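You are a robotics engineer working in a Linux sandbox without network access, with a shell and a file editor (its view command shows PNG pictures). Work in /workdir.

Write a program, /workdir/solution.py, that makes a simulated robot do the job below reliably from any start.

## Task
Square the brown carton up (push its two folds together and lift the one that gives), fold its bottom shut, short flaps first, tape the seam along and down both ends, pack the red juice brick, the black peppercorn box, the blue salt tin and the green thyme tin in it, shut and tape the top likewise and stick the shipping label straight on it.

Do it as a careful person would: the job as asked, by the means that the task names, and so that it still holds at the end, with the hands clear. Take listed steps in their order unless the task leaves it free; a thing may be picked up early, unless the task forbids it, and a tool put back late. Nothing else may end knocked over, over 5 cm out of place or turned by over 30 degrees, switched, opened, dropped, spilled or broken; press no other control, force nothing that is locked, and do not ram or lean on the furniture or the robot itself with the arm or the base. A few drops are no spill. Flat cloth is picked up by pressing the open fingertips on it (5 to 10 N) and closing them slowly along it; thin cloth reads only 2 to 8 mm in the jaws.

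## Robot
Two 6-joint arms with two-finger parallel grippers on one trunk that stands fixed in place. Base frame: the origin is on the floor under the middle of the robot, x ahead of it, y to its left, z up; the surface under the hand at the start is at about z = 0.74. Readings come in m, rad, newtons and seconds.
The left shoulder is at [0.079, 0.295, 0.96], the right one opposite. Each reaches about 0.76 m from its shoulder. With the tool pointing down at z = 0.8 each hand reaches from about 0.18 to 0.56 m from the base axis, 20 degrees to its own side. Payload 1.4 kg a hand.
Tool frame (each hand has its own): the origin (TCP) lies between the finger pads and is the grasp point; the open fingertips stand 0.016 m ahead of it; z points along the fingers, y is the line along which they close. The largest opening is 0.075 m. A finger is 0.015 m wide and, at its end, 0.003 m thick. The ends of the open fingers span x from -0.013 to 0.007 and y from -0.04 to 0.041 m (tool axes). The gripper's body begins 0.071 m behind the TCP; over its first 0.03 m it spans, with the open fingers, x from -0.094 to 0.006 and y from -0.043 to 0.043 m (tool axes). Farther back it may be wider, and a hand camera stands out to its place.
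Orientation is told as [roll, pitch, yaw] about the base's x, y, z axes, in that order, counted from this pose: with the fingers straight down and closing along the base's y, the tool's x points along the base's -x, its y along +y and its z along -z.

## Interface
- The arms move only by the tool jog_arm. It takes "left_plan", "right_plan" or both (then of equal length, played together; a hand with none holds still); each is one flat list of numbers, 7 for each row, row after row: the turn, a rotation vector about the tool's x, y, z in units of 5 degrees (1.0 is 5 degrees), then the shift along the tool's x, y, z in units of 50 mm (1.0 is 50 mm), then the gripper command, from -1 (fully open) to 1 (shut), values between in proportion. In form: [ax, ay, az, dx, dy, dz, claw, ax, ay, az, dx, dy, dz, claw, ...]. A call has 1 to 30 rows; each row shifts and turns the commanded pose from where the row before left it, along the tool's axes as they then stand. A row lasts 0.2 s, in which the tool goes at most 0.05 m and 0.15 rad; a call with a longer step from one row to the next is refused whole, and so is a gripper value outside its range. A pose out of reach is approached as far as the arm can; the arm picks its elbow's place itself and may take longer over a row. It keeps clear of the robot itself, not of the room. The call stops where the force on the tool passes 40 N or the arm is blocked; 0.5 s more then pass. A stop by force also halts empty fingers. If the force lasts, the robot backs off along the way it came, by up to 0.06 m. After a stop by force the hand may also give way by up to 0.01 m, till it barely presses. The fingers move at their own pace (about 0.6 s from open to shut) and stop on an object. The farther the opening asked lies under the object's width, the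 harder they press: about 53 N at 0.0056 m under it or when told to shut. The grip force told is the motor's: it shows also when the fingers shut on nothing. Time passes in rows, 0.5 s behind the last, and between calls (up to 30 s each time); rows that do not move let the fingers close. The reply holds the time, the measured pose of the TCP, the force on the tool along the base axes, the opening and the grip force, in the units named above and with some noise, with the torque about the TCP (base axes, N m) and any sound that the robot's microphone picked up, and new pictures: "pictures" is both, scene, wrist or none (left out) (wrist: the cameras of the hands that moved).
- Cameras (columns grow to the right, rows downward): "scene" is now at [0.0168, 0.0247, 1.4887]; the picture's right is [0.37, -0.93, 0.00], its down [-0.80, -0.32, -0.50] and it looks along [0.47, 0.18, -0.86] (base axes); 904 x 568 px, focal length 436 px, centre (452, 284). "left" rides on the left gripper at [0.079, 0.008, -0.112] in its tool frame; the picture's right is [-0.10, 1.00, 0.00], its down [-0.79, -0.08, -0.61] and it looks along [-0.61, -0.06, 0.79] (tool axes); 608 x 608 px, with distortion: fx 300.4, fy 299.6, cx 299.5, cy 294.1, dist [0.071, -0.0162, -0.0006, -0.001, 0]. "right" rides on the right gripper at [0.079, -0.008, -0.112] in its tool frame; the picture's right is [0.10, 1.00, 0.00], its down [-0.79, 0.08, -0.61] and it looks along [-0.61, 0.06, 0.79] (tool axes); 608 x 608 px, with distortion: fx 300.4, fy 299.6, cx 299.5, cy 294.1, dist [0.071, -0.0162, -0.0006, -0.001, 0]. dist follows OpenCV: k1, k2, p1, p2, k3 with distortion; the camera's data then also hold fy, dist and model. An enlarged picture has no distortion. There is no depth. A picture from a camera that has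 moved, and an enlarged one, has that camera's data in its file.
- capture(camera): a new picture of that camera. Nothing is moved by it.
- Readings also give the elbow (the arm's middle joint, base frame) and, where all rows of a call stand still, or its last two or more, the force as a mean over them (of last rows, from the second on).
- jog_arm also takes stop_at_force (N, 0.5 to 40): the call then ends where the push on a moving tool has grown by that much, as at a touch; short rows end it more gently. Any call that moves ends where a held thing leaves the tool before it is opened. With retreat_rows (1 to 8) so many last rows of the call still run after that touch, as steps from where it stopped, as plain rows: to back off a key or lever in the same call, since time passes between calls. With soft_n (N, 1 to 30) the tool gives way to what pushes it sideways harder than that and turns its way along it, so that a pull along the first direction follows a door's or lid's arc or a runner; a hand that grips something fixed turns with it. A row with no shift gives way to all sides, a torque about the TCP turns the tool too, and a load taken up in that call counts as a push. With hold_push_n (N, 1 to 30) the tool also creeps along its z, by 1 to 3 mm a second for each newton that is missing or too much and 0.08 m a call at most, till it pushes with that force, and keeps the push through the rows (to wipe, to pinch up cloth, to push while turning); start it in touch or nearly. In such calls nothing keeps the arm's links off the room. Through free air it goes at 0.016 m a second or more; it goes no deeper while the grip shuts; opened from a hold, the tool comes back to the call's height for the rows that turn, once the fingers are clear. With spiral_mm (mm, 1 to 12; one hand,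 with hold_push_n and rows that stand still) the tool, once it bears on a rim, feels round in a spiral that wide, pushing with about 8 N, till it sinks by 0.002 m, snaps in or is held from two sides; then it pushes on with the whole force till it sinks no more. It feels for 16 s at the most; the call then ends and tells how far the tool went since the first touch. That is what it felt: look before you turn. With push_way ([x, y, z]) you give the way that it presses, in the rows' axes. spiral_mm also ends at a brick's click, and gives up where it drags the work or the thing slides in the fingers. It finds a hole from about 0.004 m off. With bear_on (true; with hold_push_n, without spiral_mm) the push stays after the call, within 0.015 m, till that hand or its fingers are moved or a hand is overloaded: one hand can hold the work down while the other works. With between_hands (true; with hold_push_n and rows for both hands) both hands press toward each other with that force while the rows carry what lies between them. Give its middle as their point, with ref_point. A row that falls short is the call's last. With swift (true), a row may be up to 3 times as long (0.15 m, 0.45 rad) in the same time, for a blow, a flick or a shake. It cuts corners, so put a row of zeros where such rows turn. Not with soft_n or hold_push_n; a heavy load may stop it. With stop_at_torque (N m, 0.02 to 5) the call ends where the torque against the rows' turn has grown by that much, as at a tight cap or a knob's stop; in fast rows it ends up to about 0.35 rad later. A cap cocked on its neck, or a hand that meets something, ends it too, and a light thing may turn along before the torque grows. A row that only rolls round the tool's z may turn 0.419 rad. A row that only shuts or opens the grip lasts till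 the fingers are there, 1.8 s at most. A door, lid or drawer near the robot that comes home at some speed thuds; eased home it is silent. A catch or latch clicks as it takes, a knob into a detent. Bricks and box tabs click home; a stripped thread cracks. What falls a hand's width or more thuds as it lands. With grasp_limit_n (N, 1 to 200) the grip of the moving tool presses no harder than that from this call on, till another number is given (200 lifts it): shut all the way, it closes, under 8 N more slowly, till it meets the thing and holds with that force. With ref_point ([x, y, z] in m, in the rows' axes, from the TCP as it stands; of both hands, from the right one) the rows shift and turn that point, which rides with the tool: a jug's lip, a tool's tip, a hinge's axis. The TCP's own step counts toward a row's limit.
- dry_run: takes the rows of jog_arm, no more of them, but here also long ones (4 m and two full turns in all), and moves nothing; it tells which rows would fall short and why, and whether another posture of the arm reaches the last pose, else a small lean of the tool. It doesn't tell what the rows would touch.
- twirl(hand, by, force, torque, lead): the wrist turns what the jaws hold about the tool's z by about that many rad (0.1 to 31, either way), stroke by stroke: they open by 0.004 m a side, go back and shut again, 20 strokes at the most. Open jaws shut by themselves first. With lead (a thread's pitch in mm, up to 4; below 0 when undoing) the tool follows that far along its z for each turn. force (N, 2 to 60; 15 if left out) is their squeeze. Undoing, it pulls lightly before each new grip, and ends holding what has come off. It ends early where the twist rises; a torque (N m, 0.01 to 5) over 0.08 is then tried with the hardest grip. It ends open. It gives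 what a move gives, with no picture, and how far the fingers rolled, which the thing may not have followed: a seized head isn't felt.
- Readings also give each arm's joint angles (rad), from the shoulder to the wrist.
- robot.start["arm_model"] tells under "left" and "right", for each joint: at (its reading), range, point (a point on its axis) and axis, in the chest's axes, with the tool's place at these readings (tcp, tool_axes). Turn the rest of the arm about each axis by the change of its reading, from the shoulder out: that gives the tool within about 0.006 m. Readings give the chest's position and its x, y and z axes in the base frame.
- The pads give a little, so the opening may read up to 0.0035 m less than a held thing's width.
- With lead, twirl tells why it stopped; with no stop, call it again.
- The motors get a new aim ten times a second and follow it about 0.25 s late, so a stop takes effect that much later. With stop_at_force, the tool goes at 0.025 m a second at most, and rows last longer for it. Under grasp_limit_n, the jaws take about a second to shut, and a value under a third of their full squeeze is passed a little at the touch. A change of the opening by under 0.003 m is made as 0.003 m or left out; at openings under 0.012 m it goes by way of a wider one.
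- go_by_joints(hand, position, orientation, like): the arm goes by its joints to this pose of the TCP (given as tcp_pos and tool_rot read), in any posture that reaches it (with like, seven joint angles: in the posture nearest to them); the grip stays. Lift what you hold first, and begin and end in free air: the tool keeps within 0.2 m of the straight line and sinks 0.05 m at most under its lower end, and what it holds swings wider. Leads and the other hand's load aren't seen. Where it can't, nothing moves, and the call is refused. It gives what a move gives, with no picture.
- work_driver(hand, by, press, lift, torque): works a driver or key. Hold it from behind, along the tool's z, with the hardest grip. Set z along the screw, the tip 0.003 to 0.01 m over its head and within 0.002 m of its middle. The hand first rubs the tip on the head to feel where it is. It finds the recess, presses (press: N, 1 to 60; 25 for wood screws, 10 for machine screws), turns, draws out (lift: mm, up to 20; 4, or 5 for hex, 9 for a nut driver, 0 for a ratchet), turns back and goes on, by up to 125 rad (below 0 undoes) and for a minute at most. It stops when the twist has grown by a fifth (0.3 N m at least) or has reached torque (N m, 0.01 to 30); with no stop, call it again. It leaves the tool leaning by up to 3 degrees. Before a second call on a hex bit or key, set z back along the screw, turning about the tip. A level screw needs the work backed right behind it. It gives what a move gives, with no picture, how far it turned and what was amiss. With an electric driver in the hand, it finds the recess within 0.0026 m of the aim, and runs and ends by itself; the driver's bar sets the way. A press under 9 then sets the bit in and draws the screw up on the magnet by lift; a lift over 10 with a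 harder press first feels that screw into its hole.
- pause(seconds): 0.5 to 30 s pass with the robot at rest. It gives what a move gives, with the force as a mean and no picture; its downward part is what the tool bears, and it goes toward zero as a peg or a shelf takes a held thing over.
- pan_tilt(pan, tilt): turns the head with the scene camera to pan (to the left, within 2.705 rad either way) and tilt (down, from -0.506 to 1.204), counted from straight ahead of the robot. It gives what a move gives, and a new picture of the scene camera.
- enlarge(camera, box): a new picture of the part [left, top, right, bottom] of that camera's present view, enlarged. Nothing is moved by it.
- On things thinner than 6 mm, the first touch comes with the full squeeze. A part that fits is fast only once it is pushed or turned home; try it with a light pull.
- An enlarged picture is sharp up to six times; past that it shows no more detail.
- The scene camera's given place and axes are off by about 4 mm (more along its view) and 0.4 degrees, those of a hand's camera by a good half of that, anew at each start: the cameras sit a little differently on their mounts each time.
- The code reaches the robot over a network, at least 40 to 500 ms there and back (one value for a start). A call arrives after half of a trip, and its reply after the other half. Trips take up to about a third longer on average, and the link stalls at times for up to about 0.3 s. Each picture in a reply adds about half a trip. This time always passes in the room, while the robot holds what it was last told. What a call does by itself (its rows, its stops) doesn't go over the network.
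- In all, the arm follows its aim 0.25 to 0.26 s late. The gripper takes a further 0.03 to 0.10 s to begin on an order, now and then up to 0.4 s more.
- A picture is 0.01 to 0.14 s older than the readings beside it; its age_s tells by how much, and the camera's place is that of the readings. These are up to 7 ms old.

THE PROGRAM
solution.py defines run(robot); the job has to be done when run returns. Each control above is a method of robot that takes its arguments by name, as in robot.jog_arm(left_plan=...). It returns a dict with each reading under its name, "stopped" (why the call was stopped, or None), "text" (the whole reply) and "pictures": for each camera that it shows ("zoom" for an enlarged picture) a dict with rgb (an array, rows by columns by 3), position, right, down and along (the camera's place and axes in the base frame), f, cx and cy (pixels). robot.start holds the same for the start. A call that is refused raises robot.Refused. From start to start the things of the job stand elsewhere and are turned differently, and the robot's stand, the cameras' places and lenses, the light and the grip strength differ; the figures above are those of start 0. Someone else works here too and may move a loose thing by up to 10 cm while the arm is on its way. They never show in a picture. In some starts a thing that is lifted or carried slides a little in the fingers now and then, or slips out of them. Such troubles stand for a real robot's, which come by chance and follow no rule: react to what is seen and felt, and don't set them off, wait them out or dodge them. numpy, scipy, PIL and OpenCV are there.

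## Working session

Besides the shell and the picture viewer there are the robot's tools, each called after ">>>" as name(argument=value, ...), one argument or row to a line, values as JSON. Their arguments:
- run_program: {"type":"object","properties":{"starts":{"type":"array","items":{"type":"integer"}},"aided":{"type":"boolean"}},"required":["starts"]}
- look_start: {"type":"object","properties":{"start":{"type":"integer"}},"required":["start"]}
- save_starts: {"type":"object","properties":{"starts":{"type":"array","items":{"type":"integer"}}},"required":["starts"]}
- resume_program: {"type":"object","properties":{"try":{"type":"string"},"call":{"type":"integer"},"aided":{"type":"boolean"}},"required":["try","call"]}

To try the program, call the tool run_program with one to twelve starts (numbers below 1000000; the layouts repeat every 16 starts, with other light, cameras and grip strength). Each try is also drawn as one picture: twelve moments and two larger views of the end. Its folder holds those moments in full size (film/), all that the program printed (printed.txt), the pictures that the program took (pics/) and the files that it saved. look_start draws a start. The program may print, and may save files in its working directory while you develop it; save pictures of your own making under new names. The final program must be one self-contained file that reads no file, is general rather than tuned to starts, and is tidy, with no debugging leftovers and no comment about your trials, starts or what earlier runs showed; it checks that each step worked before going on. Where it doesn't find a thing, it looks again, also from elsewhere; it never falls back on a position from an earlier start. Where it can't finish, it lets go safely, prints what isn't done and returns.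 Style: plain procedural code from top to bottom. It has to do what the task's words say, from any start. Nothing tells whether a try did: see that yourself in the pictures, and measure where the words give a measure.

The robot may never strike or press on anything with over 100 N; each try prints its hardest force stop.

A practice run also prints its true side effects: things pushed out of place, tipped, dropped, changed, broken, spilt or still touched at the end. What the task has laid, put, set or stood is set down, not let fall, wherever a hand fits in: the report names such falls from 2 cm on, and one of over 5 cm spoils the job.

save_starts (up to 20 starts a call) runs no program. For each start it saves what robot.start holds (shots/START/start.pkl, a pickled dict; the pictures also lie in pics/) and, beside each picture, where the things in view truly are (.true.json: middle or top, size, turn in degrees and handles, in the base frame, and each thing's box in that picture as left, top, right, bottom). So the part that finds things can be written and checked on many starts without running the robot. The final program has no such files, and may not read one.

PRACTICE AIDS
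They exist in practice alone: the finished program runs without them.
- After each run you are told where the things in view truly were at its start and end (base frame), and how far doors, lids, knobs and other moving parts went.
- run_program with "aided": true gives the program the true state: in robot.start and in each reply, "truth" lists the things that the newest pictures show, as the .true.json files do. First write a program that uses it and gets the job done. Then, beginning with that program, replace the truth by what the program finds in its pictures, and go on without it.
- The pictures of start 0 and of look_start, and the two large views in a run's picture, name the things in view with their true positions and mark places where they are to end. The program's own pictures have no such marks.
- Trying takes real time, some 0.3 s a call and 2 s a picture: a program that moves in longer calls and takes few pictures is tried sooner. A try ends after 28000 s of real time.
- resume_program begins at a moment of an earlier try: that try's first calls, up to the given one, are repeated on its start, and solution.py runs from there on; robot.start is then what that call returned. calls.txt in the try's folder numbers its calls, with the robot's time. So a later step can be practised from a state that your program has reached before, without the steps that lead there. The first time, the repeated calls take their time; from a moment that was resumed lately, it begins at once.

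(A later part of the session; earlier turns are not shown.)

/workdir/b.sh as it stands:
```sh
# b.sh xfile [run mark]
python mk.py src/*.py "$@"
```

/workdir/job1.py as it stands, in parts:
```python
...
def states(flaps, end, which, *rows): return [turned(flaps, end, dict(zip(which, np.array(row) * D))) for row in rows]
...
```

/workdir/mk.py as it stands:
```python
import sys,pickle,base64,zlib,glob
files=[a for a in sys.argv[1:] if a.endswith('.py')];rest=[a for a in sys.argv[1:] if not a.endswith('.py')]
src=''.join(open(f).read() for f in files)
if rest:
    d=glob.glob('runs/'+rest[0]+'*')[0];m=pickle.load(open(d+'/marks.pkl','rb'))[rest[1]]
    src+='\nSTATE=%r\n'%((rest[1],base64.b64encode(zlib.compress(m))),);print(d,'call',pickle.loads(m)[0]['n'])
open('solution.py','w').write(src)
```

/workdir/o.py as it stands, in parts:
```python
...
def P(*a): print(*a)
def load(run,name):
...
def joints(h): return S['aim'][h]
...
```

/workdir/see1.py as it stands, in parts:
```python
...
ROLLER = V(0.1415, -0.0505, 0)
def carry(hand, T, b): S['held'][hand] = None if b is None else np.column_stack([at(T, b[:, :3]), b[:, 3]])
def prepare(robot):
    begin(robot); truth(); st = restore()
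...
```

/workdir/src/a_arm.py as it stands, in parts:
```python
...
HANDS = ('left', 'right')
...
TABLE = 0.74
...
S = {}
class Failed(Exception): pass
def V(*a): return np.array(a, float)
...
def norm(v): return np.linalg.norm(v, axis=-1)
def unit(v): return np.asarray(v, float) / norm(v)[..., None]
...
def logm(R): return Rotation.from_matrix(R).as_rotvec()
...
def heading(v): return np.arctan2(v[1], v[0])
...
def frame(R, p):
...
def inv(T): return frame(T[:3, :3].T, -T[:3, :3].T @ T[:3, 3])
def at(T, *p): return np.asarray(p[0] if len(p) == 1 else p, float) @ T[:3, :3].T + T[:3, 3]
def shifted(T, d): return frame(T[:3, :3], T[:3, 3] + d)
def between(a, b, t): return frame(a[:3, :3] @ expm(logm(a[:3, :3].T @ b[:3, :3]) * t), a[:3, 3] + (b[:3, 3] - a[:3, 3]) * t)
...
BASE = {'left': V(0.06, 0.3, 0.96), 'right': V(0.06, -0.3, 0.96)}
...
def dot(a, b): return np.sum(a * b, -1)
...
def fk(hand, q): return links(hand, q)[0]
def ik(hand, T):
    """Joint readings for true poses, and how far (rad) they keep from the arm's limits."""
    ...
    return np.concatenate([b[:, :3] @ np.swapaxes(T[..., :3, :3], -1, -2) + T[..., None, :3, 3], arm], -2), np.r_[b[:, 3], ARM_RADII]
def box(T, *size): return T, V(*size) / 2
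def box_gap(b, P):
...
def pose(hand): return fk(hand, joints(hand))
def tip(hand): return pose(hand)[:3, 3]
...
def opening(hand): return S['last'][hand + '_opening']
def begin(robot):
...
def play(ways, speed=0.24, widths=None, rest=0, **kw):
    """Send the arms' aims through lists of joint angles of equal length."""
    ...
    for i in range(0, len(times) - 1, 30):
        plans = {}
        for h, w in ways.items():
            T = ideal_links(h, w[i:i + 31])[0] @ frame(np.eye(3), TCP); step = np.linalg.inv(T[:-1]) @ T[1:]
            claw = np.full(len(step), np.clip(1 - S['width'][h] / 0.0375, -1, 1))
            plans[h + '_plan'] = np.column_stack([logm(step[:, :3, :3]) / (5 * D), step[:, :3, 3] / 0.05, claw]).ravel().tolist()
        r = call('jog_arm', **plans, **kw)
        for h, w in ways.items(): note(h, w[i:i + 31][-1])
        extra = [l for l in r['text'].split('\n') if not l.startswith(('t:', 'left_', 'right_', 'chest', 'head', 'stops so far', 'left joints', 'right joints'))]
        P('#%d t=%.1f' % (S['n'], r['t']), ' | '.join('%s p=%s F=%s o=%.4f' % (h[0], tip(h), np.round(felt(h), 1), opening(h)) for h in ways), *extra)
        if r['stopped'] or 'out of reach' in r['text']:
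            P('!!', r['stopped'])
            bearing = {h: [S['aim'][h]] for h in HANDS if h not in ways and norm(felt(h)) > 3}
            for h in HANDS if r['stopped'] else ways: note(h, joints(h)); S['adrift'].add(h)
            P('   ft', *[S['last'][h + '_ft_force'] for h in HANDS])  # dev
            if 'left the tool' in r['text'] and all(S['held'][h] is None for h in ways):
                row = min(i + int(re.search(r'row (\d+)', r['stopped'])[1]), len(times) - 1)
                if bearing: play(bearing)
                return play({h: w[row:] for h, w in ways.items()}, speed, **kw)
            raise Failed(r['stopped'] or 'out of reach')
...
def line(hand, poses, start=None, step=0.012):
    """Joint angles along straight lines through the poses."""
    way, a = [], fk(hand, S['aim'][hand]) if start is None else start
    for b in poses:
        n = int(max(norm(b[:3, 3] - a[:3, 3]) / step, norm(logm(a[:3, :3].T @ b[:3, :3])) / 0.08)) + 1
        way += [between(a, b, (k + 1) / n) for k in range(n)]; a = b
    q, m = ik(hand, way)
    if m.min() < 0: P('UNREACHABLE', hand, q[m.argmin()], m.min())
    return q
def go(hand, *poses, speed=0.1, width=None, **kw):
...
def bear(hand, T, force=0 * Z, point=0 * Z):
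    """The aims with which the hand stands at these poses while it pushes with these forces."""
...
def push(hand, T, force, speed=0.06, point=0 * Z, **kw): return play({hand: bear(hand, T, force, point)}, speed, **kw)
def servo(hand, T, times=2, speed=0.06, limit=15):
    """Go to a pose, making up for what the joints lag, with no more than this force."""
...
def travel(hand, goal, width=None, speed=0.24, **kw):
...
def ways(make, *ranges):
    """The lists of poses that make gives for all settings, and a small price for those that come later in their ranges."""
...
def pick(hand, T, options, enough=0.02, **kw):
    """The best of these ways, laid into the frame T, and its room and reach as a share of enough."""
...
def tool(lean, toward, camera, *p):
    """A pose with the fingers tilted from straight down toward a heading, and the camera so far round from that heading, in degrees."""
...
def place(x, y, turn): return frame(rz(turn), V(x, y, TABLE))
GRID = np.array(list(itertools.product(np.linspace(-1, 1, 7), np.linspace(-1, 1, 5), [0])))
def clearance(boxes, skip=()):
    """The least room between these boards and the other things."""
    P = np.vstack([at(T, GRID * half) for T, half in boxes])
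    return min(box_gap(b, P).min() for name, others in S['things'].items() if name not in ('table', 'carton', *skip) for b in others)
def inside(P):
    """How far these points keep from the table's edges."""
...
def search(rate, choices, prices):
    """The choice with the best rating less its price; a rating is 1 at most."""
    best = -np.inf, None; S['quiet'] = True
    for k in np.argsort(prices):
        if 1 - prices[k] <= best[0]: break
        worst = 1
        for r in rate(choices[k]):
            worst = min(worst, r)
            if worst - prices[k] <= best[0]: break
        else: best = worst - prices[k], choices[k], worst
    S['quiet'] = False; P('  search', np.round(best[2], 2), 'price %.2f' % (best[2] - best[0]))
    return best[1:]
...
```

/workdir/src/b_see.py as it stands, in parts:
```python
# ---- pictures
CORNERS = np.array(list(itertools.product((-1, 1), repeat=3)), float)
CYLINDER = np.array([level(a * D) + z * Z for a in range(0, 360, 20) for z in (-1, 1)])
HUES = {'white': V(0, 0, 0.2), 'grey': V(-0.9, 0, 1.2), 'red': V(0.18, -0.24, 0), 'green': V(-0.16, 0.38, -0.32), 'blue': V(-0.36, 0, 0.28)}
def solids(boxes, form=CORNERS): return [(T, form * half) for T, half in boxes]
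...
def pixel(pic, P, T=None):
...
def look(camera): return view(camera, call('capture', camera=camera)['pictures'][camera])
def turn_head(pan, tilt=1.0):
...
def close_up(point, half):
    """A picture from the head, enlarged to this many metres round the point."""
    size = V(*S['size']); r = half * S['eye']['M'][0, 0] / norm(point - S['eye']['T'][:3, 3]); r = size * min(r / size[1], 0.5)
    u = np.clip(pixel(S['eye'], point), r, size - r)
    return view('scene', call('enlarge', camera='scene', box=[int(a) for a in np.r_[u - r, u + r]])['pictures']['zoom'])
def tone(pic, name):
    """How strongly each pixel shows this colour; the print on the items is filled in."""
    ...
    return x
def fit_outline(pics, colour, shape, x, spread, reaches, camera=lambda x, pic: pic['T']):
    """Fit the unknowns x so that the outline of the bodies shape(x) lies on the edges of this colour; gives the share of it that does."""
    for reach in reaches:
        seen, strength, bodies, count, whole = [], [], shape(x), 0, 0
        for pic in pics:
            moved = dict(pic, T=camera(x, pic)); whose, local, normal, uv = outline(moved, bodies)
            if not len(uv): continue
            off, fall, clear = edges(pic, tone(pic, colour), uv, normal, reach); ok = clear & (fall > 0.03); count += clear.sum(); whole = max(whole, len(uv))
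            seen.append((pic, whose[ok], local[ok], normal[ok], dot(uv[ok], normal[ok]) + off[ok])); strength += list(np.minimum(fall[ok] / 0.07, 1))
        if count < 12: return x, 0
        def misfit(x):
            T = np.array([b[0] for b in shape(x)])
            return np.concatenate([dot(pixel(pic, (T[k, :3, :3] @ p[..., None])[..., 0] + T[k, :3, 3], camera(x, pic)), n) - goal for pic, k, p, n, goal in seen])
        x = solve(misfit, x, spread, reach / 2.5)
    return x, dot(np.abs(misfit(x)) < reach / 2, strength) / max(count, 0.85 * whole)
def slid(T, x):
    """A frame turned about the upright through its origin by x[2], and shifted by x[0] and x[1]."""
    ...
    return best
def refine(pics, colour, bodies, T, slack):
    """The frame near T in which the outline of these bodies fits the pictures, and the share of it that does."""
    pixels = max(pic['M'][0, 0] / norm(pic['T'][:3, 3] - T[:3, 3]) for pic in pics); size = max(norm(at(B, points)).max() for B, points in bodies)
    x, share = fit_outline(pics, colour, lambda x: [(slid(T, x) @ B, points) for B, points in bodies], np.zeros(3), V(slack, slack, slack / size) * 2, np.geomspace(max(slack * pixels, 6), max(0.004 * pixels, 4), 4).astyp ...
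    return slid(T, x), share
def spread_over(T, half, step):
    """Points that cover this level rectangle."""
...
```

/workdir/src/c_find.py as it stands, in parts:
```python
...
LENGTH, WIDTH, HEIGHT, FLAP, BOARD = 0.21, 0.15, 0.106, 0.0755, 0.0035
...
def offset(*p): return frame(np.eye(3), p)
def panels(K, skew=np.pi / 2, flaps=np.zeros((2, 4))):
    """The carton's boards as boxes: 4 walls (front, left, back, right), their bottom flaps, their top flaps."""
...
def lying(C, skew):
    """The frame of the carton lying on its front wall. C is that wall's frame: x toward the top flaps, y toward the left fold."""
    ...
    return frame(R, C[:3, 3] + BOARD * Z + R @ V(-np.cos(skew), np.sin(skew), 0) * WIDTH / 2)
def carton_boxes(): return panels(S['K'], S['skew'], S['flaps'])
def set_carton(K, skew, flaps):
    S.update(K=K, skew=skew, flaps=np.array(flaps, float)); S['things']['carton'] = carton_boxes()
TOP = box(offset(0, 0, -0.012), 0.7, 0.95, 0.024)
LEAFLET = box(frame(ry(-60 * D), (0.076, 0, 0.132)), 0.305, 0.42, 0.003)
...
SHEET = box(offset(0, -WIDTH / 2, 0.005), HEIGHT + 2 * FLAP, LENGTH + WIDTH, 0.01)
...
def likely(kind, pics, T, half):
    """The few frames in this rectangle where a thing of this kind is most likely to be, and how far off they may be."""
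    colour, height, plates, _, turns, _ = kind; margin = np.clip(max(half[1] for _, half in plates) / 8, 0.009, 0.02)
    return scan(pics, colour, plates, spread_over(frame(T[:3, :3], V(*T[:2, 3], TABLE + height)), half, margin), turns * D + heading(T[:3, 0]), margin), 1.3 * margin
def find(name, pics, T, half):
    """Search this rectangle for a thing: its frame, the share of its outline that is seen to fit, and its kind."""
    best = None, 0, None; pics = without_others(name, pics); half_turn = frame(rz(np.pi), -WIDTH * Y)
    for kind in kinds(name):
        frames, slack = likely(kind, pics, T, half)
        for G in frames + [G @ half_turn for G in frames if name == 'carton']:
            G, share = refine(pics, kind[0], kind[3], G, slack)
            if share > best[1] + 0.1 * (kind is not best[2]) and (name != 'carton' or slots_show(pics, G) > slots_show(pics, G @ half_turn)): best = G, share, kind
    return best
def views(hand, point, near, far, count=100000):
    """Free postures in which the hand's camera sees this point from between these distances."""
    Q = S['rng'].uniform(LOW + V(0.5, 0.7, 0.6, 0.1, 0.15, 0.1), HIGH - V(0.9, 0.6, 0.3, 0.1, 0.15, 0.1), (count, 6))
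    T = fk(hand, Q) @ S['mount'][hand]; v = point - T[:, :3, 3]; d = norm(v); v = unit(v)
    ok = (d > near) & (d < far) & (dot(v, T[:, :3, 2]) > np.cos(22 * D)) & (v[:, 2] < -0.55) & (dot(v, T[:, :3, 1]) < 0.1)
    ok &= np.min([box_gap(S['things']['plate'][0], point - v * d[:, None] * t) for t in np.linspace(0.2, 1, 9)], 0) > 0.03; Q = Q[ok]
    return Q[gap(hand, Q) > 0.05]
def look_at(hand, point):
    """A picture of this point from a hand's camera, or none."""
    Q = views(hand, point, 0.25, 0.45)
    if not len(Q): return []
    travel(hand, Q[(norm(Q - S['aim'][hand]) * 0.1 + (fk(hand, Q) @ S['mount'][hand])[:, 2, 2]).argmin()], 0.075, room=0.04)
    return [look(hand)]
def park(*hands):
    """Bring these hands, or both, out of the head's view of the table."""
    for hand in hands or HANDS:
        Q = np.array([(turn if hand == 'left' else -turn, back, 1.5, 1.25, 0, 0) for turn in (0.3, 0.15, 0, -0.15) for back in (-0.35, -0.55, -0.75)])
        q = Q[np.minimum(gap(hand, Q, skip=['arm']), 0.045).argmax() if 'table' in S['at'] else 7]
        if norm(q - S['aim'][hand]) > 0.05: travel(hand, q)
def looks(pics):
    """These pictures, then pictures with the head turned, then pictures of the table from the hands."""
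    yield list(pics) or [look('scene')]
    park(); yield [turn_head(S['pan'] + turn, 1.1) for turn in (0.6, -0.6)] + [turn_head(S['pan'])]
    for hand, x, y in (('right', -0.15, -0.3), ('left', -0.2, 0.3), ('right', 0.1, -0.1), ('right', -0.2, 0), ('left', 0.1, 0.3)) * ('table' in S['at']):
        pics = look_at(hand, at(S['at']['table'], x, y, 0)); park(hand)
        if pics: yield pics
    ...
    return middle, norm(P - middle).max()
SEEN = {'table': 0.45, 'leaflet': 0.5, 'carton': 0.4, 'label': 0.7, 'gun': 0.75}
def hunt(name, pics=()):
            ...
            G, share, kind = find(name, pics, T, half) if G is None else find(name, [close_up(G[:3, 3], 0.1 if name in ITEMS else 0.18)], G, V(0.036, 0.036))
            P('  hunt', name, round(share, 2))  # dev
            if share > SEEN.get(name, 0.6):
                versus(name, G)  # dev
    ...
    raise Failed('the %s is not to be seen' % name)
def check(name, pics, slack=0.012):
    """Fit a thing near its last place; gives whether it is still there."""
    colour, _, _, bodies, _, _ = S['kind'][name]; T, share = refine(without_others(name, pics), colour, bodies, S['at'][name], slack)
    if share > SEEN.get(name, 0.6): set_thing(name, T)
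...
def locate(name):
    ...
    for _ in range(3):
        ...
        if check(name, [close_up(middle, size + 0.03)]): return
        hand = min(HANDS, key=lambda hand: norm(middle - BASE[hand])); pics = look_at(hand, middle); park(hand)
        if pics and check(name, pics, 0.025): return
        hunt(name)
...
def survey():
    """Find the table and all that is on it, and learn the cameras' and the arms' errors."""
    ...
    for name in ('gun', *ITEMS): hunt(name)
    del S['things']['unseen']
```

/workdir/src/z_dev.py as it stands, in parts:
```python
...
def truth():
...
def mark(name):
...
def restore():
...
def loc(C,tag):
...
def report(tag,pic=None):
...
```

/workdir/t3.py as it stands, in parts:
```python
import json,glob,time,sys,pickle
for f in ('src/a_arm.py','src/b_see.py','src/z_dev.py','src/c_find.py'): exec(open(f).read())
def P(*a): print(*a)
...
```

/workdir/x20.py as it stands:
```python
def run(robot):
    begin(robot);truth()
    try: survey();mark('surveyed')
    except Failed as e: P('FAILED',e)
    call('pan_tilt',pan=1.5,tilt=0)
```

```bash
cd /workdir && python - <<'E'
import re
def sub(f,a,b,n=1):
    s=open(f).read();assert a in s,(f,a);open(f,'w').write(s.replace(a,b,n))
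A,B,C='src/a_arm.py','src/b_see.py','src/c_find.py'
sub(A,'''    return min(box_gap(b, P).min() for name, others in S['things'].items() if name not in ('table', 'carton', *skip) for b in others)''',
'''    others = [b for name, group in S['things'].items() if name not in ('carton', *skip) for b in group[name == 'table':]]
    O = np.vstack([at(T, CORNERS * half) for T, half in others])
    return min([box_gap(b, P).min() for b in others] + [box_gap(b, O).min() for b in boxes])''')
sub(A,"GRID = np.array(","CORNERS = np.array(list(itertools.product((-1, 1), repeat=3)), float)\nGRID = np.array(")
sub(B,"CORNERS = np.array(list(itertools.product((-1, 1), repeat=3)), float)\n","")
sub(A,"def box(T, *size)","def carry(hand, T, b): S['held'][hand] = None if b is None else np.column_stack([at(T, b[:, :3]), b[:, 3]])\ndef box(T, *size)")
for l in ("        extra = [l for l in r['text']","        P('#%d t=%.1f'","            P('!!', r['stopped'])","    if m.min() < 0: P('UNREACHABLE'"):
    s=open(A).read();i=s.index(l);j=s.index('\n',i);open(A,'w').write(s[:j]+'  # dev'+s[j:])
sub(A,"    S['quiet'] = False; P('  search', np.round(best[2], 2), 'price %.2f' % (best[2] - best[0]))","    S['quiet'] = quiet  # dev\n    if not quiet: P('  search', np.round(best[2], 2), 'price %.2f' % (best[2] - best[0]))  # dev")
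sub(A,"    best = -np.inf, None; S['quiet'] = True\n","    best = -np.inf, None\n    quiet = S.get('quiet'); S['quiet'] = True  # dev\n")
sub(B,'''    size = V(*S['size']); r = half * S['eye']['M'][0, 0] / norm(point - S['eye']['T'][:3, 3]); r = size * min(r / size[1], 0.5)
''','''    size = V(*S['size']); r = half * S['eye']['M'][0, 0] / norm(point - S['eye']['T'][:3, 3])
    if (np.abs(pixel(S['eye'], point) - size / 2) + r > size / 2).any(): turn_head(heading(point))
    r = size * min(r / size[1], 0.5)
''')
sub(B,"reaches, camera=lambda x, pic: pic['T']):","reaches, camera=lambda x, pic: pic['T'], part=0.85):")
sub(B,"max(count, 0.85 * whole)","max(count, part * whole)")
sub(B,"def refine(pics, colour, bodies, T, slack):","def refine(pics, colour, bodies, T, slack, part=0.85):")
sub(B,"4), 4).astype(int))","4), 4).astype(int), part=part)")
sub(C,"turns * D + heading(T[:3, 0]), margin), 1.3 * margin","turns * D + heading(T[:3, 0]), margin), margin")
sub(C,'''        frames, slack = likely(kind, pics, T, half)
        for G in frames + [G @ half_turn for G in frames if name == 'carton']:''','''        frames, margin = likely(kind, pics, T, half)
        for G, slack in itertools.product(frames + [G @ half_turn for G in frames if name == 'carton'], (1.3 * margin, 2.2 * margin)):''')
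sub(C,"best[1] + 0.1 * (kind","best[1] + 0.2 * (kind")
sub(C,"np.cos(22 * D)) & (v[:, 2]","np.cos(26 * D)) & (v[:, 2]")
s=open(C).read();i=s.index("def look_at");j=s.index("def park")
open(C,'w').write(s[:i]+'''def look_at(point):
    """A picture of this point from the nearer hand's camera, clear of the fingers, or none."""
    hand = min(HANDS, key=lambda hand: norm(point - BASE[hand])); Q = views(hand, point, 0.25, 0.45)
    if not len(Q): return []
    T = fk(hand, Q) @ S['mount'][hand]; v = unit(point - T[:, :3, 3])
    travel(hand, Q[(norm(Q - S['aim'][hand]) * 0.1 + v[:, 2] + 1.5 * dot(v, T[:, :3, 1])).argmin()], 0.075, room=0.04)
    pic = look(hand); park(hand)
    return [pic]
'''+s[j:])
sub(C,'''    for hand, x, y in (('right', -0.15, -0.3), ('left', -0.2, 0.3), ('right', 0.1, -0.1), ('right', -0.2, 0), ('left', 0.1, 0.3)) * ('table' in S['at']):
        pics = look_at(hand, at(S['at']['table'], x, y, 0)); park(hand)''','''    for x, y in ((-0.15, -0.3), (-0.2, 0.3), (0.1, -0.1), (-0.2, 0), (0.1, 0.3)) * ('table' in S['at']):
        pics = look_at(at(S['at']['table'], x, y, 0))''')
sub(C,"'leaflet': 0.5","'leaflet': 0.35")
sub(C,'''            P('  hunt', name, round(share, 2))  # dev
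''','''            if 'q' in pics[0] and share > 0.3: G, share, kind = find(name, look_at(G[:3, 3]) or pics, G, V(0.08, 0.08))
            P('  hunt', name, round(share, 2))  # dev
''')
sub(C,"def check(name, pics, slack=0.012):","def check(name, pics, slack=0.012, part=0.85):")
sub(C,"bodies, S['at'][name], slack)","bodies, S['at'][name], slack, part)")
sub(C,"        hand = min(HANDS, key=lambda hand: norm(middle - BASE[hand])); pics = look_at(hand, middle); park(hand)\n","        pics = look_at(middle)\n")
sub(C,"def carton_boxes(): return panels(S['K'], S['skew'], S['flaps'])\ndef set_carton(K, skew, flaps):\n    S.update(K=K, skew=skew, flaps=np.array(flaps, float)); S['things']['carton'] = carton_boxes()\n","")
sub(C,"    del S['things']['unseen']\n","    del S['things']['unseen']; S['home'] = dict(S['at']); set_carton(lying(S['at']['carton'], 2 * D), 2 * D, np.zeros((2, 4)))\n")
E
cat > src/d_square.py <<'E'
# ---- measuring the carton; its frame K is in its middle, with x toward the left wall and z toward the top
def carton_boxes(): return panels(S['K'], S['skew'], S['flaps'])
def set_carton(K, skew, flaps):
    S.update(K=K, skew=skew, flaps=np.array(flaps, float)); S['things']['carton'] = carton_boxes()
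def stages(states):
    """The carton's boards, each with a frame for every one of these states."""
    return [(np.array([b[0] for b in same]), same[0][1]) for same in zip(*[panels(*state) for state in states])]
def resting(K, skew, flaps):
    """The carton's frame, moved up or down till its lowest corner is on the table."""
    return shifted(K, (TABLE - min(at(T, CORNERS * half)[:, 2].min() for T, half in panels(K, skew, flaps))) * Z)
def sheet():
    """The frame of the lying carton's front wall."""
    K = S['K']
    return place(*at(K, V(np.cos(S['skew']), -np.sin(S['skew']), 0) * WIDTH / 2)[:2], heading(K[:3, 2]))
def fit_carton(pic, K, skew, flaps):
    """The carton's state near this frame that best fits the picture, and the share of its outline that does."""
    def state(x):
        a, T = S['skew'] + x[3], slid(K, x)
        if abs(K[2, 1]) > 0.7: T[2, 3] = TABLE + BOARD + np.sin(a) * WIDTH / 2
        return T, a, S['flaps'] + x[4:].reshape(2, 4)
    spread = np.r_[0.02, 0.02, 10 * D, skew * D, np.broadcast_to(flaps, (2, 4)).ravel() * D]
    fits = [fit_outline([pic], 'brown', lambda x: solids(panels(*state(x))), V(0, 0, 0, s * skew * D, *[0] * 8), spread, (48, 32, 16, 8, 5), part=0.6) for s in (0, -1, 1)[:1 + 2 * (skew > 2)]]
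    x, share = max(fits, key=lambda f: f[1])
    return state(x), share
def measure(skew=1, flaps=1):
    """Look at the carton, and fit its place, its skew and its flaps, these within about so many degrees of what is expected."""
    park(); K = S['K']; pic = close_up(K[:3, 3], 0.22); state, share = fit_carton(pic, K, skew, flaps)
    if share < 0.6:
        wide = close_up(K[:3, 3], 0.4); bodies = solids(panels(np.eye(4), S['skew'], S['flaps']))
        K = max((refine([wide], 'brown', bodies, slid(K, x), 0.035) for x in itertools.product(V(0, -0.07, 0.07), V(0, -0.07, 0.07), V(0, -25, 25) * D)), key=lambda f: f[1])[0]
        pic = close_up(K[:3, 3], 0.22); state, share = max((state, share), fit_carton(pic, K, skew, flaps), key=lambda f: f[1])
    if share > 0.45: set_carton(*state)
    report('measured %.2f' % share, pic)  # dev
    return share > 0.6
def let_go():
    """Take the force off the empty hands, open them a little, and draw them back the way that has most room."""
    for hand in HANDS:
        if S['held'][hand] is not None or norm(tip(hand) - S['K'][:3, 3]) > 0.3 and tip(hand)[2] > TABLE + 0.15: continue
        play({hand: [joints(hand)]}, widths={hand: max(S['width'][hand], min(opening(hand) + 0.012, 0.075))}); T = pose(hand)
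        options = ways(lambda back, up: [shifted(T, d * unit(up * Z - back * T[:3, 2] + 1e-6)) for d in (0.03, 0.06)], (1, 0), (0.3, 1, 0))
        go(hand, *pick(hand, np.eye(4), options)[0], speed=0.06)
def persist(step, done, tries=3):
    """Do a step till the check after it holds."""
    trouble = 'its check failed'
    for _ in range(tries):
        P('STEP', step.__name__, S['n'], round(S['last']['t']))  # dev
        try: step()
        except Failed as error:
            trouble = str(error)
            P('TROUBLE', trouble)  # dev
            let_go()
        if done(): return
    raise Failed(trouble)
def best(*rated):
    """The ways among these that all can be gone."""
    if min(r[1] for r in rated) < -0.7: raise Failed('the hands cannot reach that')
    return rated
# ---- squaring the carton up
def sheet_room(C):
    """The room round the flat carton in this frame, which has to stay on the table."""
    return min(clearance([(C @ SHEET[0], SHEET[1])]), inside(at(C, SHEET[0][:3, 3])) - 0.05)
def sheet_path(C, goal):
    """Frames on the flat carton's way to a goal: straight, or with its turn made at a spot that has room for it."""
    a, b = C @ SHEET[0], goal @ SHEET[0]; need = min(sheet_room(C), 0.012) - 0.002
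    def path(spot):
        stops = [a, b] if spot is None else [a, frame(a[:3, :3], spot), frame(b[:3, :3], spot), b]
        count = lambda u, v: int(max(norm(u[:3, 3] - v[:3, 3]) / 0.02, norm(logm(u[:3, :3].T @ v[:3, :3])) / 0.1)) + 2
        return [C] + [between(u, v, t) @ inv(SHEET[0]) for u, v in zip(stops, stops[1:]) for t in np.linspace(0, 1, count(u, v))[1:]]
    spots = spread_over(a, V(0.24, 0.24), 0.03); prices = norm(spots - a[:3, 3]) + norm(spots - b[:3, 3])
    spot, rating = search(lambda p: (1 + (sheet_room(T) - need) / 0.01 for T in path(p)[::-1]), [None, *spots], np.r_[0, prices])
    return path(spot)
def dragging_ways(path):
    """For each hand, the best way for its open fingertips to ride on the flat carton through these frames."""
    frames = np.array([path[0], *path, path[-1]]); heights = [0.05] + [0.011] * len(path) + [0.05]; other = None
    spots = [V(x, y, 0) for x in (-0.09, 0, 0.09) for y in (0.065, -0.03, -0.12, -0.21)]; left = lambda p: at(path[len(path) // 2], p)[1]
    for hand in ('right', 'left'):
        spots = sorted(spots, key=left, reverse=hand == 'left'); turn = -heading(frames[len(path) // 2][:3, 0]) / D
        options = ways(lambda p, lean, toward: [tool(lean, turn + toward, 180, *p[:2], z) for z in heights], spots[:6], (0, 14), (40,) if hand == 'right' else (-40,))
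        W, rating = pick(hand, frames, options, 0.015, width=0.05, touch=['table'], skip=['carton'] + ['arm'] * (other is None), other=other)
        other = ik(hand, W[::2])[0]
        yield W, rating
def drag(path):
    """Drag the flat carton along this path under both hands' fingertips, as far as they can follow it."""
    count, rating = search(lambda n: (r for _, r in dragging_ways(path[:n])), range(len(path), 1, -1), np.linspace(0, 1, len(path) - 1))
    riders = {hand: W for hand, (W, rating) in zip(('right', 'left'), best(*dragging_ways(path[:count])))}
    for hand, W in riders.items(): travel(hand, W[0], 0.05)
    for hand, W in riders.items(): servo(hand, shifted(W[1], 0.012 * Z))
    play({hand: bear(hand, W[1], -6 * Z) for hand, W in riders.items()}, 0.05)
    play({hand: bear(hand, W[2:-1], -6 * Z + 2.5 * unit(np.diff(W[1:-1, :3, 3], axis=0) + 1e-6)) for hand, W in riders.items()}, 0.05)
    loc(path[count - 1], 'dragged')  # dev
    play({hand: bear(hand, W[-2:]) for hand, W in riders.items()}, 0.08)
    set_carton(lying(path[count - 1], S['skew']), S['skew'], S['flaps'])
def notch(angle, dip, toward, camera, x=0.0, width=0.032):
    """The pose in which the open fingertips straddle the lying carton's right fold when its walls stand at this angle."""
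    dip = np.clip(angle + 22 * D, dip * D, 68 * D); T = tool(90 - dip / D, toward, camera, 0 * Z); a = max(angle, dip)
    fold = V(x, -LENGTH / 2 - WIDTH * np.cos(angle) - BOARD * np.sin(angle), BOARD + WIDTH * np.sin(angle) - BOARD * np.cos(angle))
    deep = min(width * np.cos(dip) / np.sin(a), (fold[2] + 0.002) / np.sin(dip))
    return shifted(T, fold + deep * V(0, np.cos(a), -np.sin(a)) + np.sign(T[2, 1]) * T[:3, 1] * width / 2)
NOTCHES = (42, 48, 54, 60), (90, 80, 100, 70, 110), (90, -90)
SLIP = offset(0.022, 0.01, 0)
def opening_ways(C):
    """The left hand's way under the back flap, the right hand's onto the back wall, and its way up with the right fold."""
    spots = (-0.145, -0.13, 0.04), (-0.145, -0.13, 0), (-0.09, -0.13, 0.065), (-0.06, -0.07, 0.004)
    L, rating = pick('left', C, ways(lambda lean, toward: [tool(lean, toward, 90, *p) for p in spots], (44, 48), (0, -10, -20, 10)), 0.015, width=0, touch=['table'], skip=['arm', 'carton'])
    yield L, rating
    presses = ways(lambda toward, camera: [tool(30, toward, camera, -0.012, -0.165, z) for z in (0.05, 0.011)], (90, 75, 105), (120, 90, 150, 180))
    yield pick('right', C, presses, 0.015, width=0, touch=['table', 'carton'], other=bear('left', L[2:], 6 * C[:3, 0]))
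    def lift(*how):
        arc = [notch(a * D, *how, -0.01, 0.025) for a in (10, 20, 30, 40, 50)]
        return [shifted(arc[0], V(0, -0.03, 0.06)), shifted(arc[0], V(0, -0.03, 0.003))] + arc
    yield pick('right', C, ways(lift, *NOTCHES), 0.012, width=0.025, touch=['table'], skip=['carton'], other=ik('left', L[3:])[0])
def open_carton():
    """Raise the back flap, pin the front flap under it, and lift the right fold, so that the walls part."""
    C = sheet(); A = C[:3, :3]; (L, _), ((up, down), _), (arc, _) = best(*opening_ways(C)); R = L[0][:3, :3]
    spot = lambda *p: frame(R, at(C, *p))
    travel('right', up, 0); servo('right', shifted(down, 0.012 * Z)); push('right', down, -12 * Z)
    travel('left', L[0], 0); servo('left', spot(-0.145, -0.13, 0.015)); go('left', spot(-0.145, -0.13, -0.004), speed=0.05)
    loc(C, 'table')  # dev
    go('left', spot(-0.135, -0.13, -0.001), spot(-0.118, -0.13, -0.001), speed=0.025); anchor = tip('right')
    play({'left': bear('left', frame(R, tip('left')), 4 * A[:, 0]), 'right': bear('right', down, -14 * Z - 3 * A[:, 0])}, 0.06)
    moved = lambda: (tip('right') - anchor) * V(1, 1, 0); edge = at(inv(C), tip('left') - moved())
    loc(C, 'edge')  # dev
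    for a in V(10, 20, 30, 42, 55) * D:
        servo('left', shifted(spot(edge[0] + FLAP * (1 - np.cos(a)) + 0.003, -0.13, edge[2] + FLAP * np.sin(a) + 0.003), moved()), limit=9)
        loc(C, 'flap')  # dev
    for p in ((-0.098, -0.1, 0.036), (-0.08, -0.07, 0.016), (-0.064, -0.07, 0.003)): servo('left', shifted(spot(*p), moved()), limit=7)
    pin = frame(R, tip('left')); shift = moved(); push('left', pin, -8 * Z); push('left', pin, -16 * Z); go('right', shifted(pose('right'), 0.05 * Z))
    loc(C, 'pinned')  # dev
    low = -np.sign(R[2, 1]) * Y
    def wedge(width): push('left', shifted(pin, -R @ low * width / 2), -16 * Z, point=low * width / 2, widths={'left': width})
    for width in (0.02, 0.04, 0.06): wedge(width)
    loc(C, 'wedged')  # dev
    above, beside, *arc = [shifted(T, shift) for T in arc]
    travel('right', above, 0.025); go('right', beside, arc[0], speed=0.05)
    for T in arc[1:]:
        push('right', T, A @ V(0, 5, 4))
        loc(C, 'lift')  # dev
    wedge(0); go('right', arc[-2], arc[-3], shifted(arc[-3], A @ V(0, -0.045, 0)), shifted(arc[-3], A @ V(0, -0.06, 0.05)))
    push('left', pin, 0 * Z); go('left', shifted(pin, 0.015 * Z - 0.09 * R[:, 2] * V(1, 1, 0.6)))
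    set_carton(lying(shifted(C @ SLIP, shift), 17 * D), 17 * D, turned(S['flaps'], 0, {2: -40 * D}))
def turned(flaps, end, angles):
    flaps = flaps.copy()
    for i, a in angles.items(): flaps[end, i] = a
    return flaps
UPRIGHT, FULL = 100 * D, 136 * D
def squeezing_angles(skew): return np.linspace(min(skew, 90 * D), UPRIGHT, int(max(UPRIGHT - skew, 0) / (13 * D)) + 2)
def squeezing_ways(C, skew):
    """The best shift of the carton, and with it the left hand's way at the left fold and the right hand's with the right fold."""
    angles = squeezing_angles(skew); lean = lambda a: max(3, a / D - 50); y = LENGTH / 2 + 0.004
    stops = ways(lambda t, x: [tool(lean(skew), t, -90, x, y + 0.011 + z * np.tan(lean(skew) * D), z) for z in (0.06, 0)] + [tool(lean(a), t, -90, x, y, 0.001) for a in angles]
                 + [tool(lean(UPRIGHT), t, -90, x, y + 0.1, 0.12)], (-90, -75, -105, -60), (0, -0.015, -0.03))
    arc = [skew, *angles, *np.linspace(UPRIGHT + 6 * D, FULL, 4), *(FULL - V(15, 30, 44) * D)]
    folds = ways(lambda *how: [shifted(notch(skew, *how), V(0, -0.045, 0.04))] + [notch(a, *how) for a in arc], *NOTCHES)
    def plan(shift):
        G = C @ offset(*shift); frames = np.array([C, C] + [G] * (len(angles) + 1))
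        yield G, min([clearance(panels(lying(G, a), a)) for a in (skew, 60 * D, UPRIGHT, FULL)] + [inside(at(G, CORNERS * V(0.06, 0.105, 0)))]) / 0.015
        yield pick('left', frames, stops, 0.015, width=0, touch=['table', 'carton'], skip=['arm'], carton=stages([(lying(T, a), a) for T, a in zip(frames, [skew, skew, *angles, UPRIGHT])]))
        yield pick('right', np.array([*frames] + [G] * 6), folds, 0.012, width=0.032, touch=['table'], skip=['carton', 'arm'])
    shifts = np.array([(x, y, 0) for x in (0, -0.03, -0.06, 0.03) for y in np.arange(-0.13, 0.02, 0.026)])
    return list(plan(search(lambda s: (r for _, r in plan(s)), shifts, 2 * norm(shifts))[0]))
def bend_walls():
    """Push the two folds together, and press the walls on over so far that they spring back to square."""
    C = sheet(); A = C[:3, :3]; angles = squeezing_angles(S['skew'])
    (G, _), ((above, down, *stop, away), _), ((near, first, *arc), _) = best(*squeezing_ways(C, S['skew']))
    P('  shift', at(inv(C), G[:3, 3]))  # dev
    def squeeze(L, R, force, speed=0.08):
        across = L[:3, 3] - R[:3, 3]; F = force * unit(across)
        play({'left': bear('left', L, -F * V(1, 1, 0) - 3 * Z), 'right': bear('right', R, F)}, speed)
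        loc(G, round(force, 1))  # dev
        return dot(tip('left') - tip('right') - across, unit(across))
    travel('left', above, 0); servo('left', shifted(down, 0.018 * Z)); push('left', down, -4 * Z)
    travel('right', near, 0.032); go('right', shifted(first, -0.03 * A[:, 1]), first, speed=0.06)
    squeeze(shifted(stop[0], (C - G)[:3, 3]), first, 4, 0.03); loose, more = squeeze(stop[0], arc[0], 5, 0.05), 0
    for L, R, a in zip(stop[1:], arc[1:], angles[1:]):
        while squeeze(L, R, min(13, 30 * norm(L[:3, 3] - R[:3, 3]) / np.sin(a)) + more) - loose > 0.003 + 0.012 * np.sin(a):
            more += 2.5
            if more > 8: raise Failed('the walls do not give')
        more = max(0, more - 2.5); set_carton(lying(G, a / 2), a / 2, S['flaps'])
    arc = arc[len(stop):]
    play({'left': bear('left', stop[-1], -2 * A[:, 1]), 'right': bear('right', arc[0], A @ V(0, 2.5, -12))}, 0.08)
    go('left', shifted(stop[-1], A @ V(0, 0.02, 0.02)), away)
    for T, force in zip(arc[1:], (11, 10, 10, 4, 2, 0)):
        push('right', T, A @ V(0, 0.2, -1) * force)
        loc(G, np.round(at(inv(G), T[:3, 3]), 3))  # dev
    go('right', shifted(arc[-1], A @ V(0, -0.06, 0.05)))
    set_carton(lying(G, 90 * D), 90 * D, S['flaps'])
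def opening_rating(C):
    yield sheet_room(C) / 0.012
    yield sheet_room(C @ SLIP) / 0.012
    yield from (r for _, r in opening_ways(C))
    yield from (r + 0.3 for _, r in squeezing_ways(C @ SLIP, 17 * D))
def make_room():
    """Drag the flat carton to where both hands can work on it."""
    C = sheet(); spots = [C] + [place(*p) for p in itertools.product(np.arange(0.38, 0.57, 0.02), np.arange(-0.08, 0.13, 0.025), np.arange(-45, 21, 8) * D)]
    goal, rating = search(opening_rating, spots, [0] + [0.3 + norm((T - C)[:3, 3]) + 0.1 * norm(T[:3, 0] - C[:3, 0]) for T in spots[1:]])
    P('  opening spot', np.round(goal[:2, 3], 3), round(heading(goal[:3, 0]) / D), 'from', np.round(C[:2, 3], 3), round(heading(C[:3, 0]) / D))  # dev
    for _ in range(5):
        if min(opening_rating(sheet())) > min(rating, 0.8) - 0.3: return
        drag(sheet_path(sheet(), goal)); measure()
    raise Failed('the flat carton does not follow')
def part_walls(): make_room(); open_carton()
def square_up():
    loose = turned(np.ones((2, 4)), 0, {2: 20})
    measure(); persist(part_walls, lambda: measure(6, loose) and S['skew'] > 9 * D)
    mark('opened')  # dev
    persist(bend_walls, lambda: measure(12, loose / 2) and abs(S['skew'] - 90 * D) < 9 * D)
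E
cat > x21.py <<'E'
def run(robot):
    begin(robot);truth();st=restore()
    try:
        if not st: survey();mark('surveyed')
        square_up();mark('squared')
    except Failed as e: P('FAILED',e)
E
ls runs/081*/marks.pkl runs/082*/marks.pkl
cat > t1.py <<'E'
from o import *
import o
for r in sys.argv[1:]:
    load(r,'surveyed');S['things'].pop('unseen',0);C=S['at']['carton'];set_carton(lying(C,2*D),2*D,np.zeros((2,4)));t=time.time()
    spots = [C] + [place(*p) for p in itertools.product(np.arange(0.38, 0.57, 0.02), np.arange(-0.08, 0.13, 0.025), np.arange(-45, 21, 8) * D)]
    S['quiet']=True
    goal, rating = search(opening_rating, spots, [0] + [0.3 + norm((T - C)[:3, 3]) + 0.1 * norm(T[:3, 0] - C[:3, 0]) for T in spots[1:]])
    print(r,np.round(C[:2, 3], 3), round(heading(C[:3, 0]) / D),'->',np.round(goal[:2, 3], 3), round(heading(goal[:3, 0]) / D),np.round(list(opening_rating(goal)),2),'%.0fs'%(time.time()-t),flush=True)
E
timeout 550 python t1.py 082_start10 082_start11 082_start15
```

```text
runs/082_start10/marks.pkl
runs/082_start11/marks.pkl
runs/082_start15/marks.pkl
082_start10 [ 0.354 -0.   ] 0 -> [ 0.46 -0.03] 11 [ 1.28 -0.11  1.    1.    0.28  0.03 -0.11 -0.17] 19s
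082_start11 [0.404 0.051] 0 -> [0.4   0.045] 19 [1.52 0.56 0.08 1.   0.17 1.11 0.42 0.52] 6s
082_start15 [0.519 0.041] -3 -> [0.42 0.12] 11 [-0.1   0.    0.37  1.    1.    0.06 -0.18  0.66] 22sls: cannot access 'runs/081*/marks.pkl': No such file or directory
```

```bash
cd /workdir && cat > t1.py <<'E'
from o import *
import o
load(sys.argv[1],'surveyed');S['things'].pop('unseen',0);C=S['at']['carton'];set_carton(lying(C,2*D),2*D,np.zeros((2,4)))
for n,T in S['at'].items(): print(n,np.round(T[:2,3],3),round(heading(T[:3,0])/D),end='; ')
print()
for a in sys.argv[2:]:
    x,y,t=eval(a);print(a,np.round(list(opening_rating(place(x,y,t*D))),2))
E
python t1.py 082_start15 .519,.041,-3 .49,.07,-10 | cut -c1-220; python t1.py 082_start10 .48,0,0 .46,0,-20| cut -c1-220
```

```text
carton [0.519 0.041] -3; table [0.637 0.006] 0; leaflet [ 0.735 -0.136] 9; label [0.576 0.313] 17; gun [ 0.481 -0.284] 12; red juice brick [0.345 0.28 ] 81; blue salt tin [0.429 0.206] 2; green thyme tin [0.439 0.4  ] 28
  chose left [44, 0] 0.015 {}
  chose right [90, 120] 0.015 {}
  chose right [48, 90, 90] -0.0296 {'gun': ((-0.03), 1)}
  search -0.65 price 0.12
  chose left [-90, -0.03] -0.0078 {'label': ((-0.008), 8), 'blue salt tin': ((-0.003), 8), 'black peppercorn box': ((0.007), 9)}
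  chose right [54, 90, 90] -0.0078 {'reach': ((0.01), 13, [0.6, 1.3, 0.4, 1.3, 0.3, 0.7]), 'gun': ((-0.008), 1)}
.519,.041,-3 [-0.42  0.    1.    1.   -2.47  0.1  -0.22 -0.35]
  chose left [44, 10] 0.0082 {'plate': ((0.008), 1)}
  chose right [90, 120] 0.015 {}
  chose right [60, 70, 90] -0.0052 {'gun': ((-0.005), 1)}
  search -0.8 price 0.08
  chose left [-75, -0.03] -0.0117 {'label': ((-0.012), 7), 'blue salt tin': ((0.001), 9), 'black peppercorn box': ((0.003), 9)}
  chose right [60, 90, 90] 0.0033 {'gun': ((0.003), 2)}
.49,.07,-10 [-0.42 -0.42  0.55  1.   -0.43 -0.5  -0.48  0.57]
carton [ 0.354 -0.   ] 0; table [ 0.527 -0.044] 0; leaflet [ 0.653 -0.104] 0; label [0.499 0.2  ] 0; gun [ 0.405 -0.38 ] 11; red juice brick [0.31 0.17] 97; blue salt tin [0.262 0.265] 6; green thyme tin [0.356 0.311] 28
  chose left [44, 0] 0.015 {}
  chose right [90, 120] 0.015 {}
  chose right [54, 110, 90] -0.0062 {'reach': ((0.04), 0, [-0.1, 1.1, 0.8, 1.5, 0.6, -0.6]), 'gun': ((-0.006), 1)}
  search -0.92 price 0.16
  chose left [-105, -0.015] -0.0138 {'reach': ((0.09), 2, [-0.5, 1.3, 0.6, 1.1, -0.0, -0.2]), 'carton': ((0.007), 8), 'label': ((-0.014), 1)}
  chose right [60, 90, 90] 0.0076 {'gun': ((0.008), 2)}
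.48,0,0 [ 2.36  1.7   1.    1.   -0.51 -0.35 -0.62  0.93]
  chose left [44, -20] -0.0359 {'plate': ((-0.036), 1)}
  chose right [90, 120] 0.015 {}
  chose right [60, 110, 90] 0.0069 {'gun': ((0.007), 1)}
  search -0.88 price 0.16
  chose left [-75, 0] -0.0111 {'reach': ((0.01), 0, [-0.3, 1.3, 0.4, 1.4, -0.0, -0.2]), 'label': ((-0.011), 9)}
  chose right [60, 110, 90] -0.0026 {'gun': ((-0.003), 2)}
.46,0,-20 [ 1.75  0.99 -2.39  1.    0.57 -0.58 -0.44  0.08]
```

```bash
cd /workdir && sed -i "/call('pan_tilt',pan=1.5/d" x20.py && sh b.sh x20.py && python -c "exec(open('solution.py').read())"
```

```text
(no output)
```

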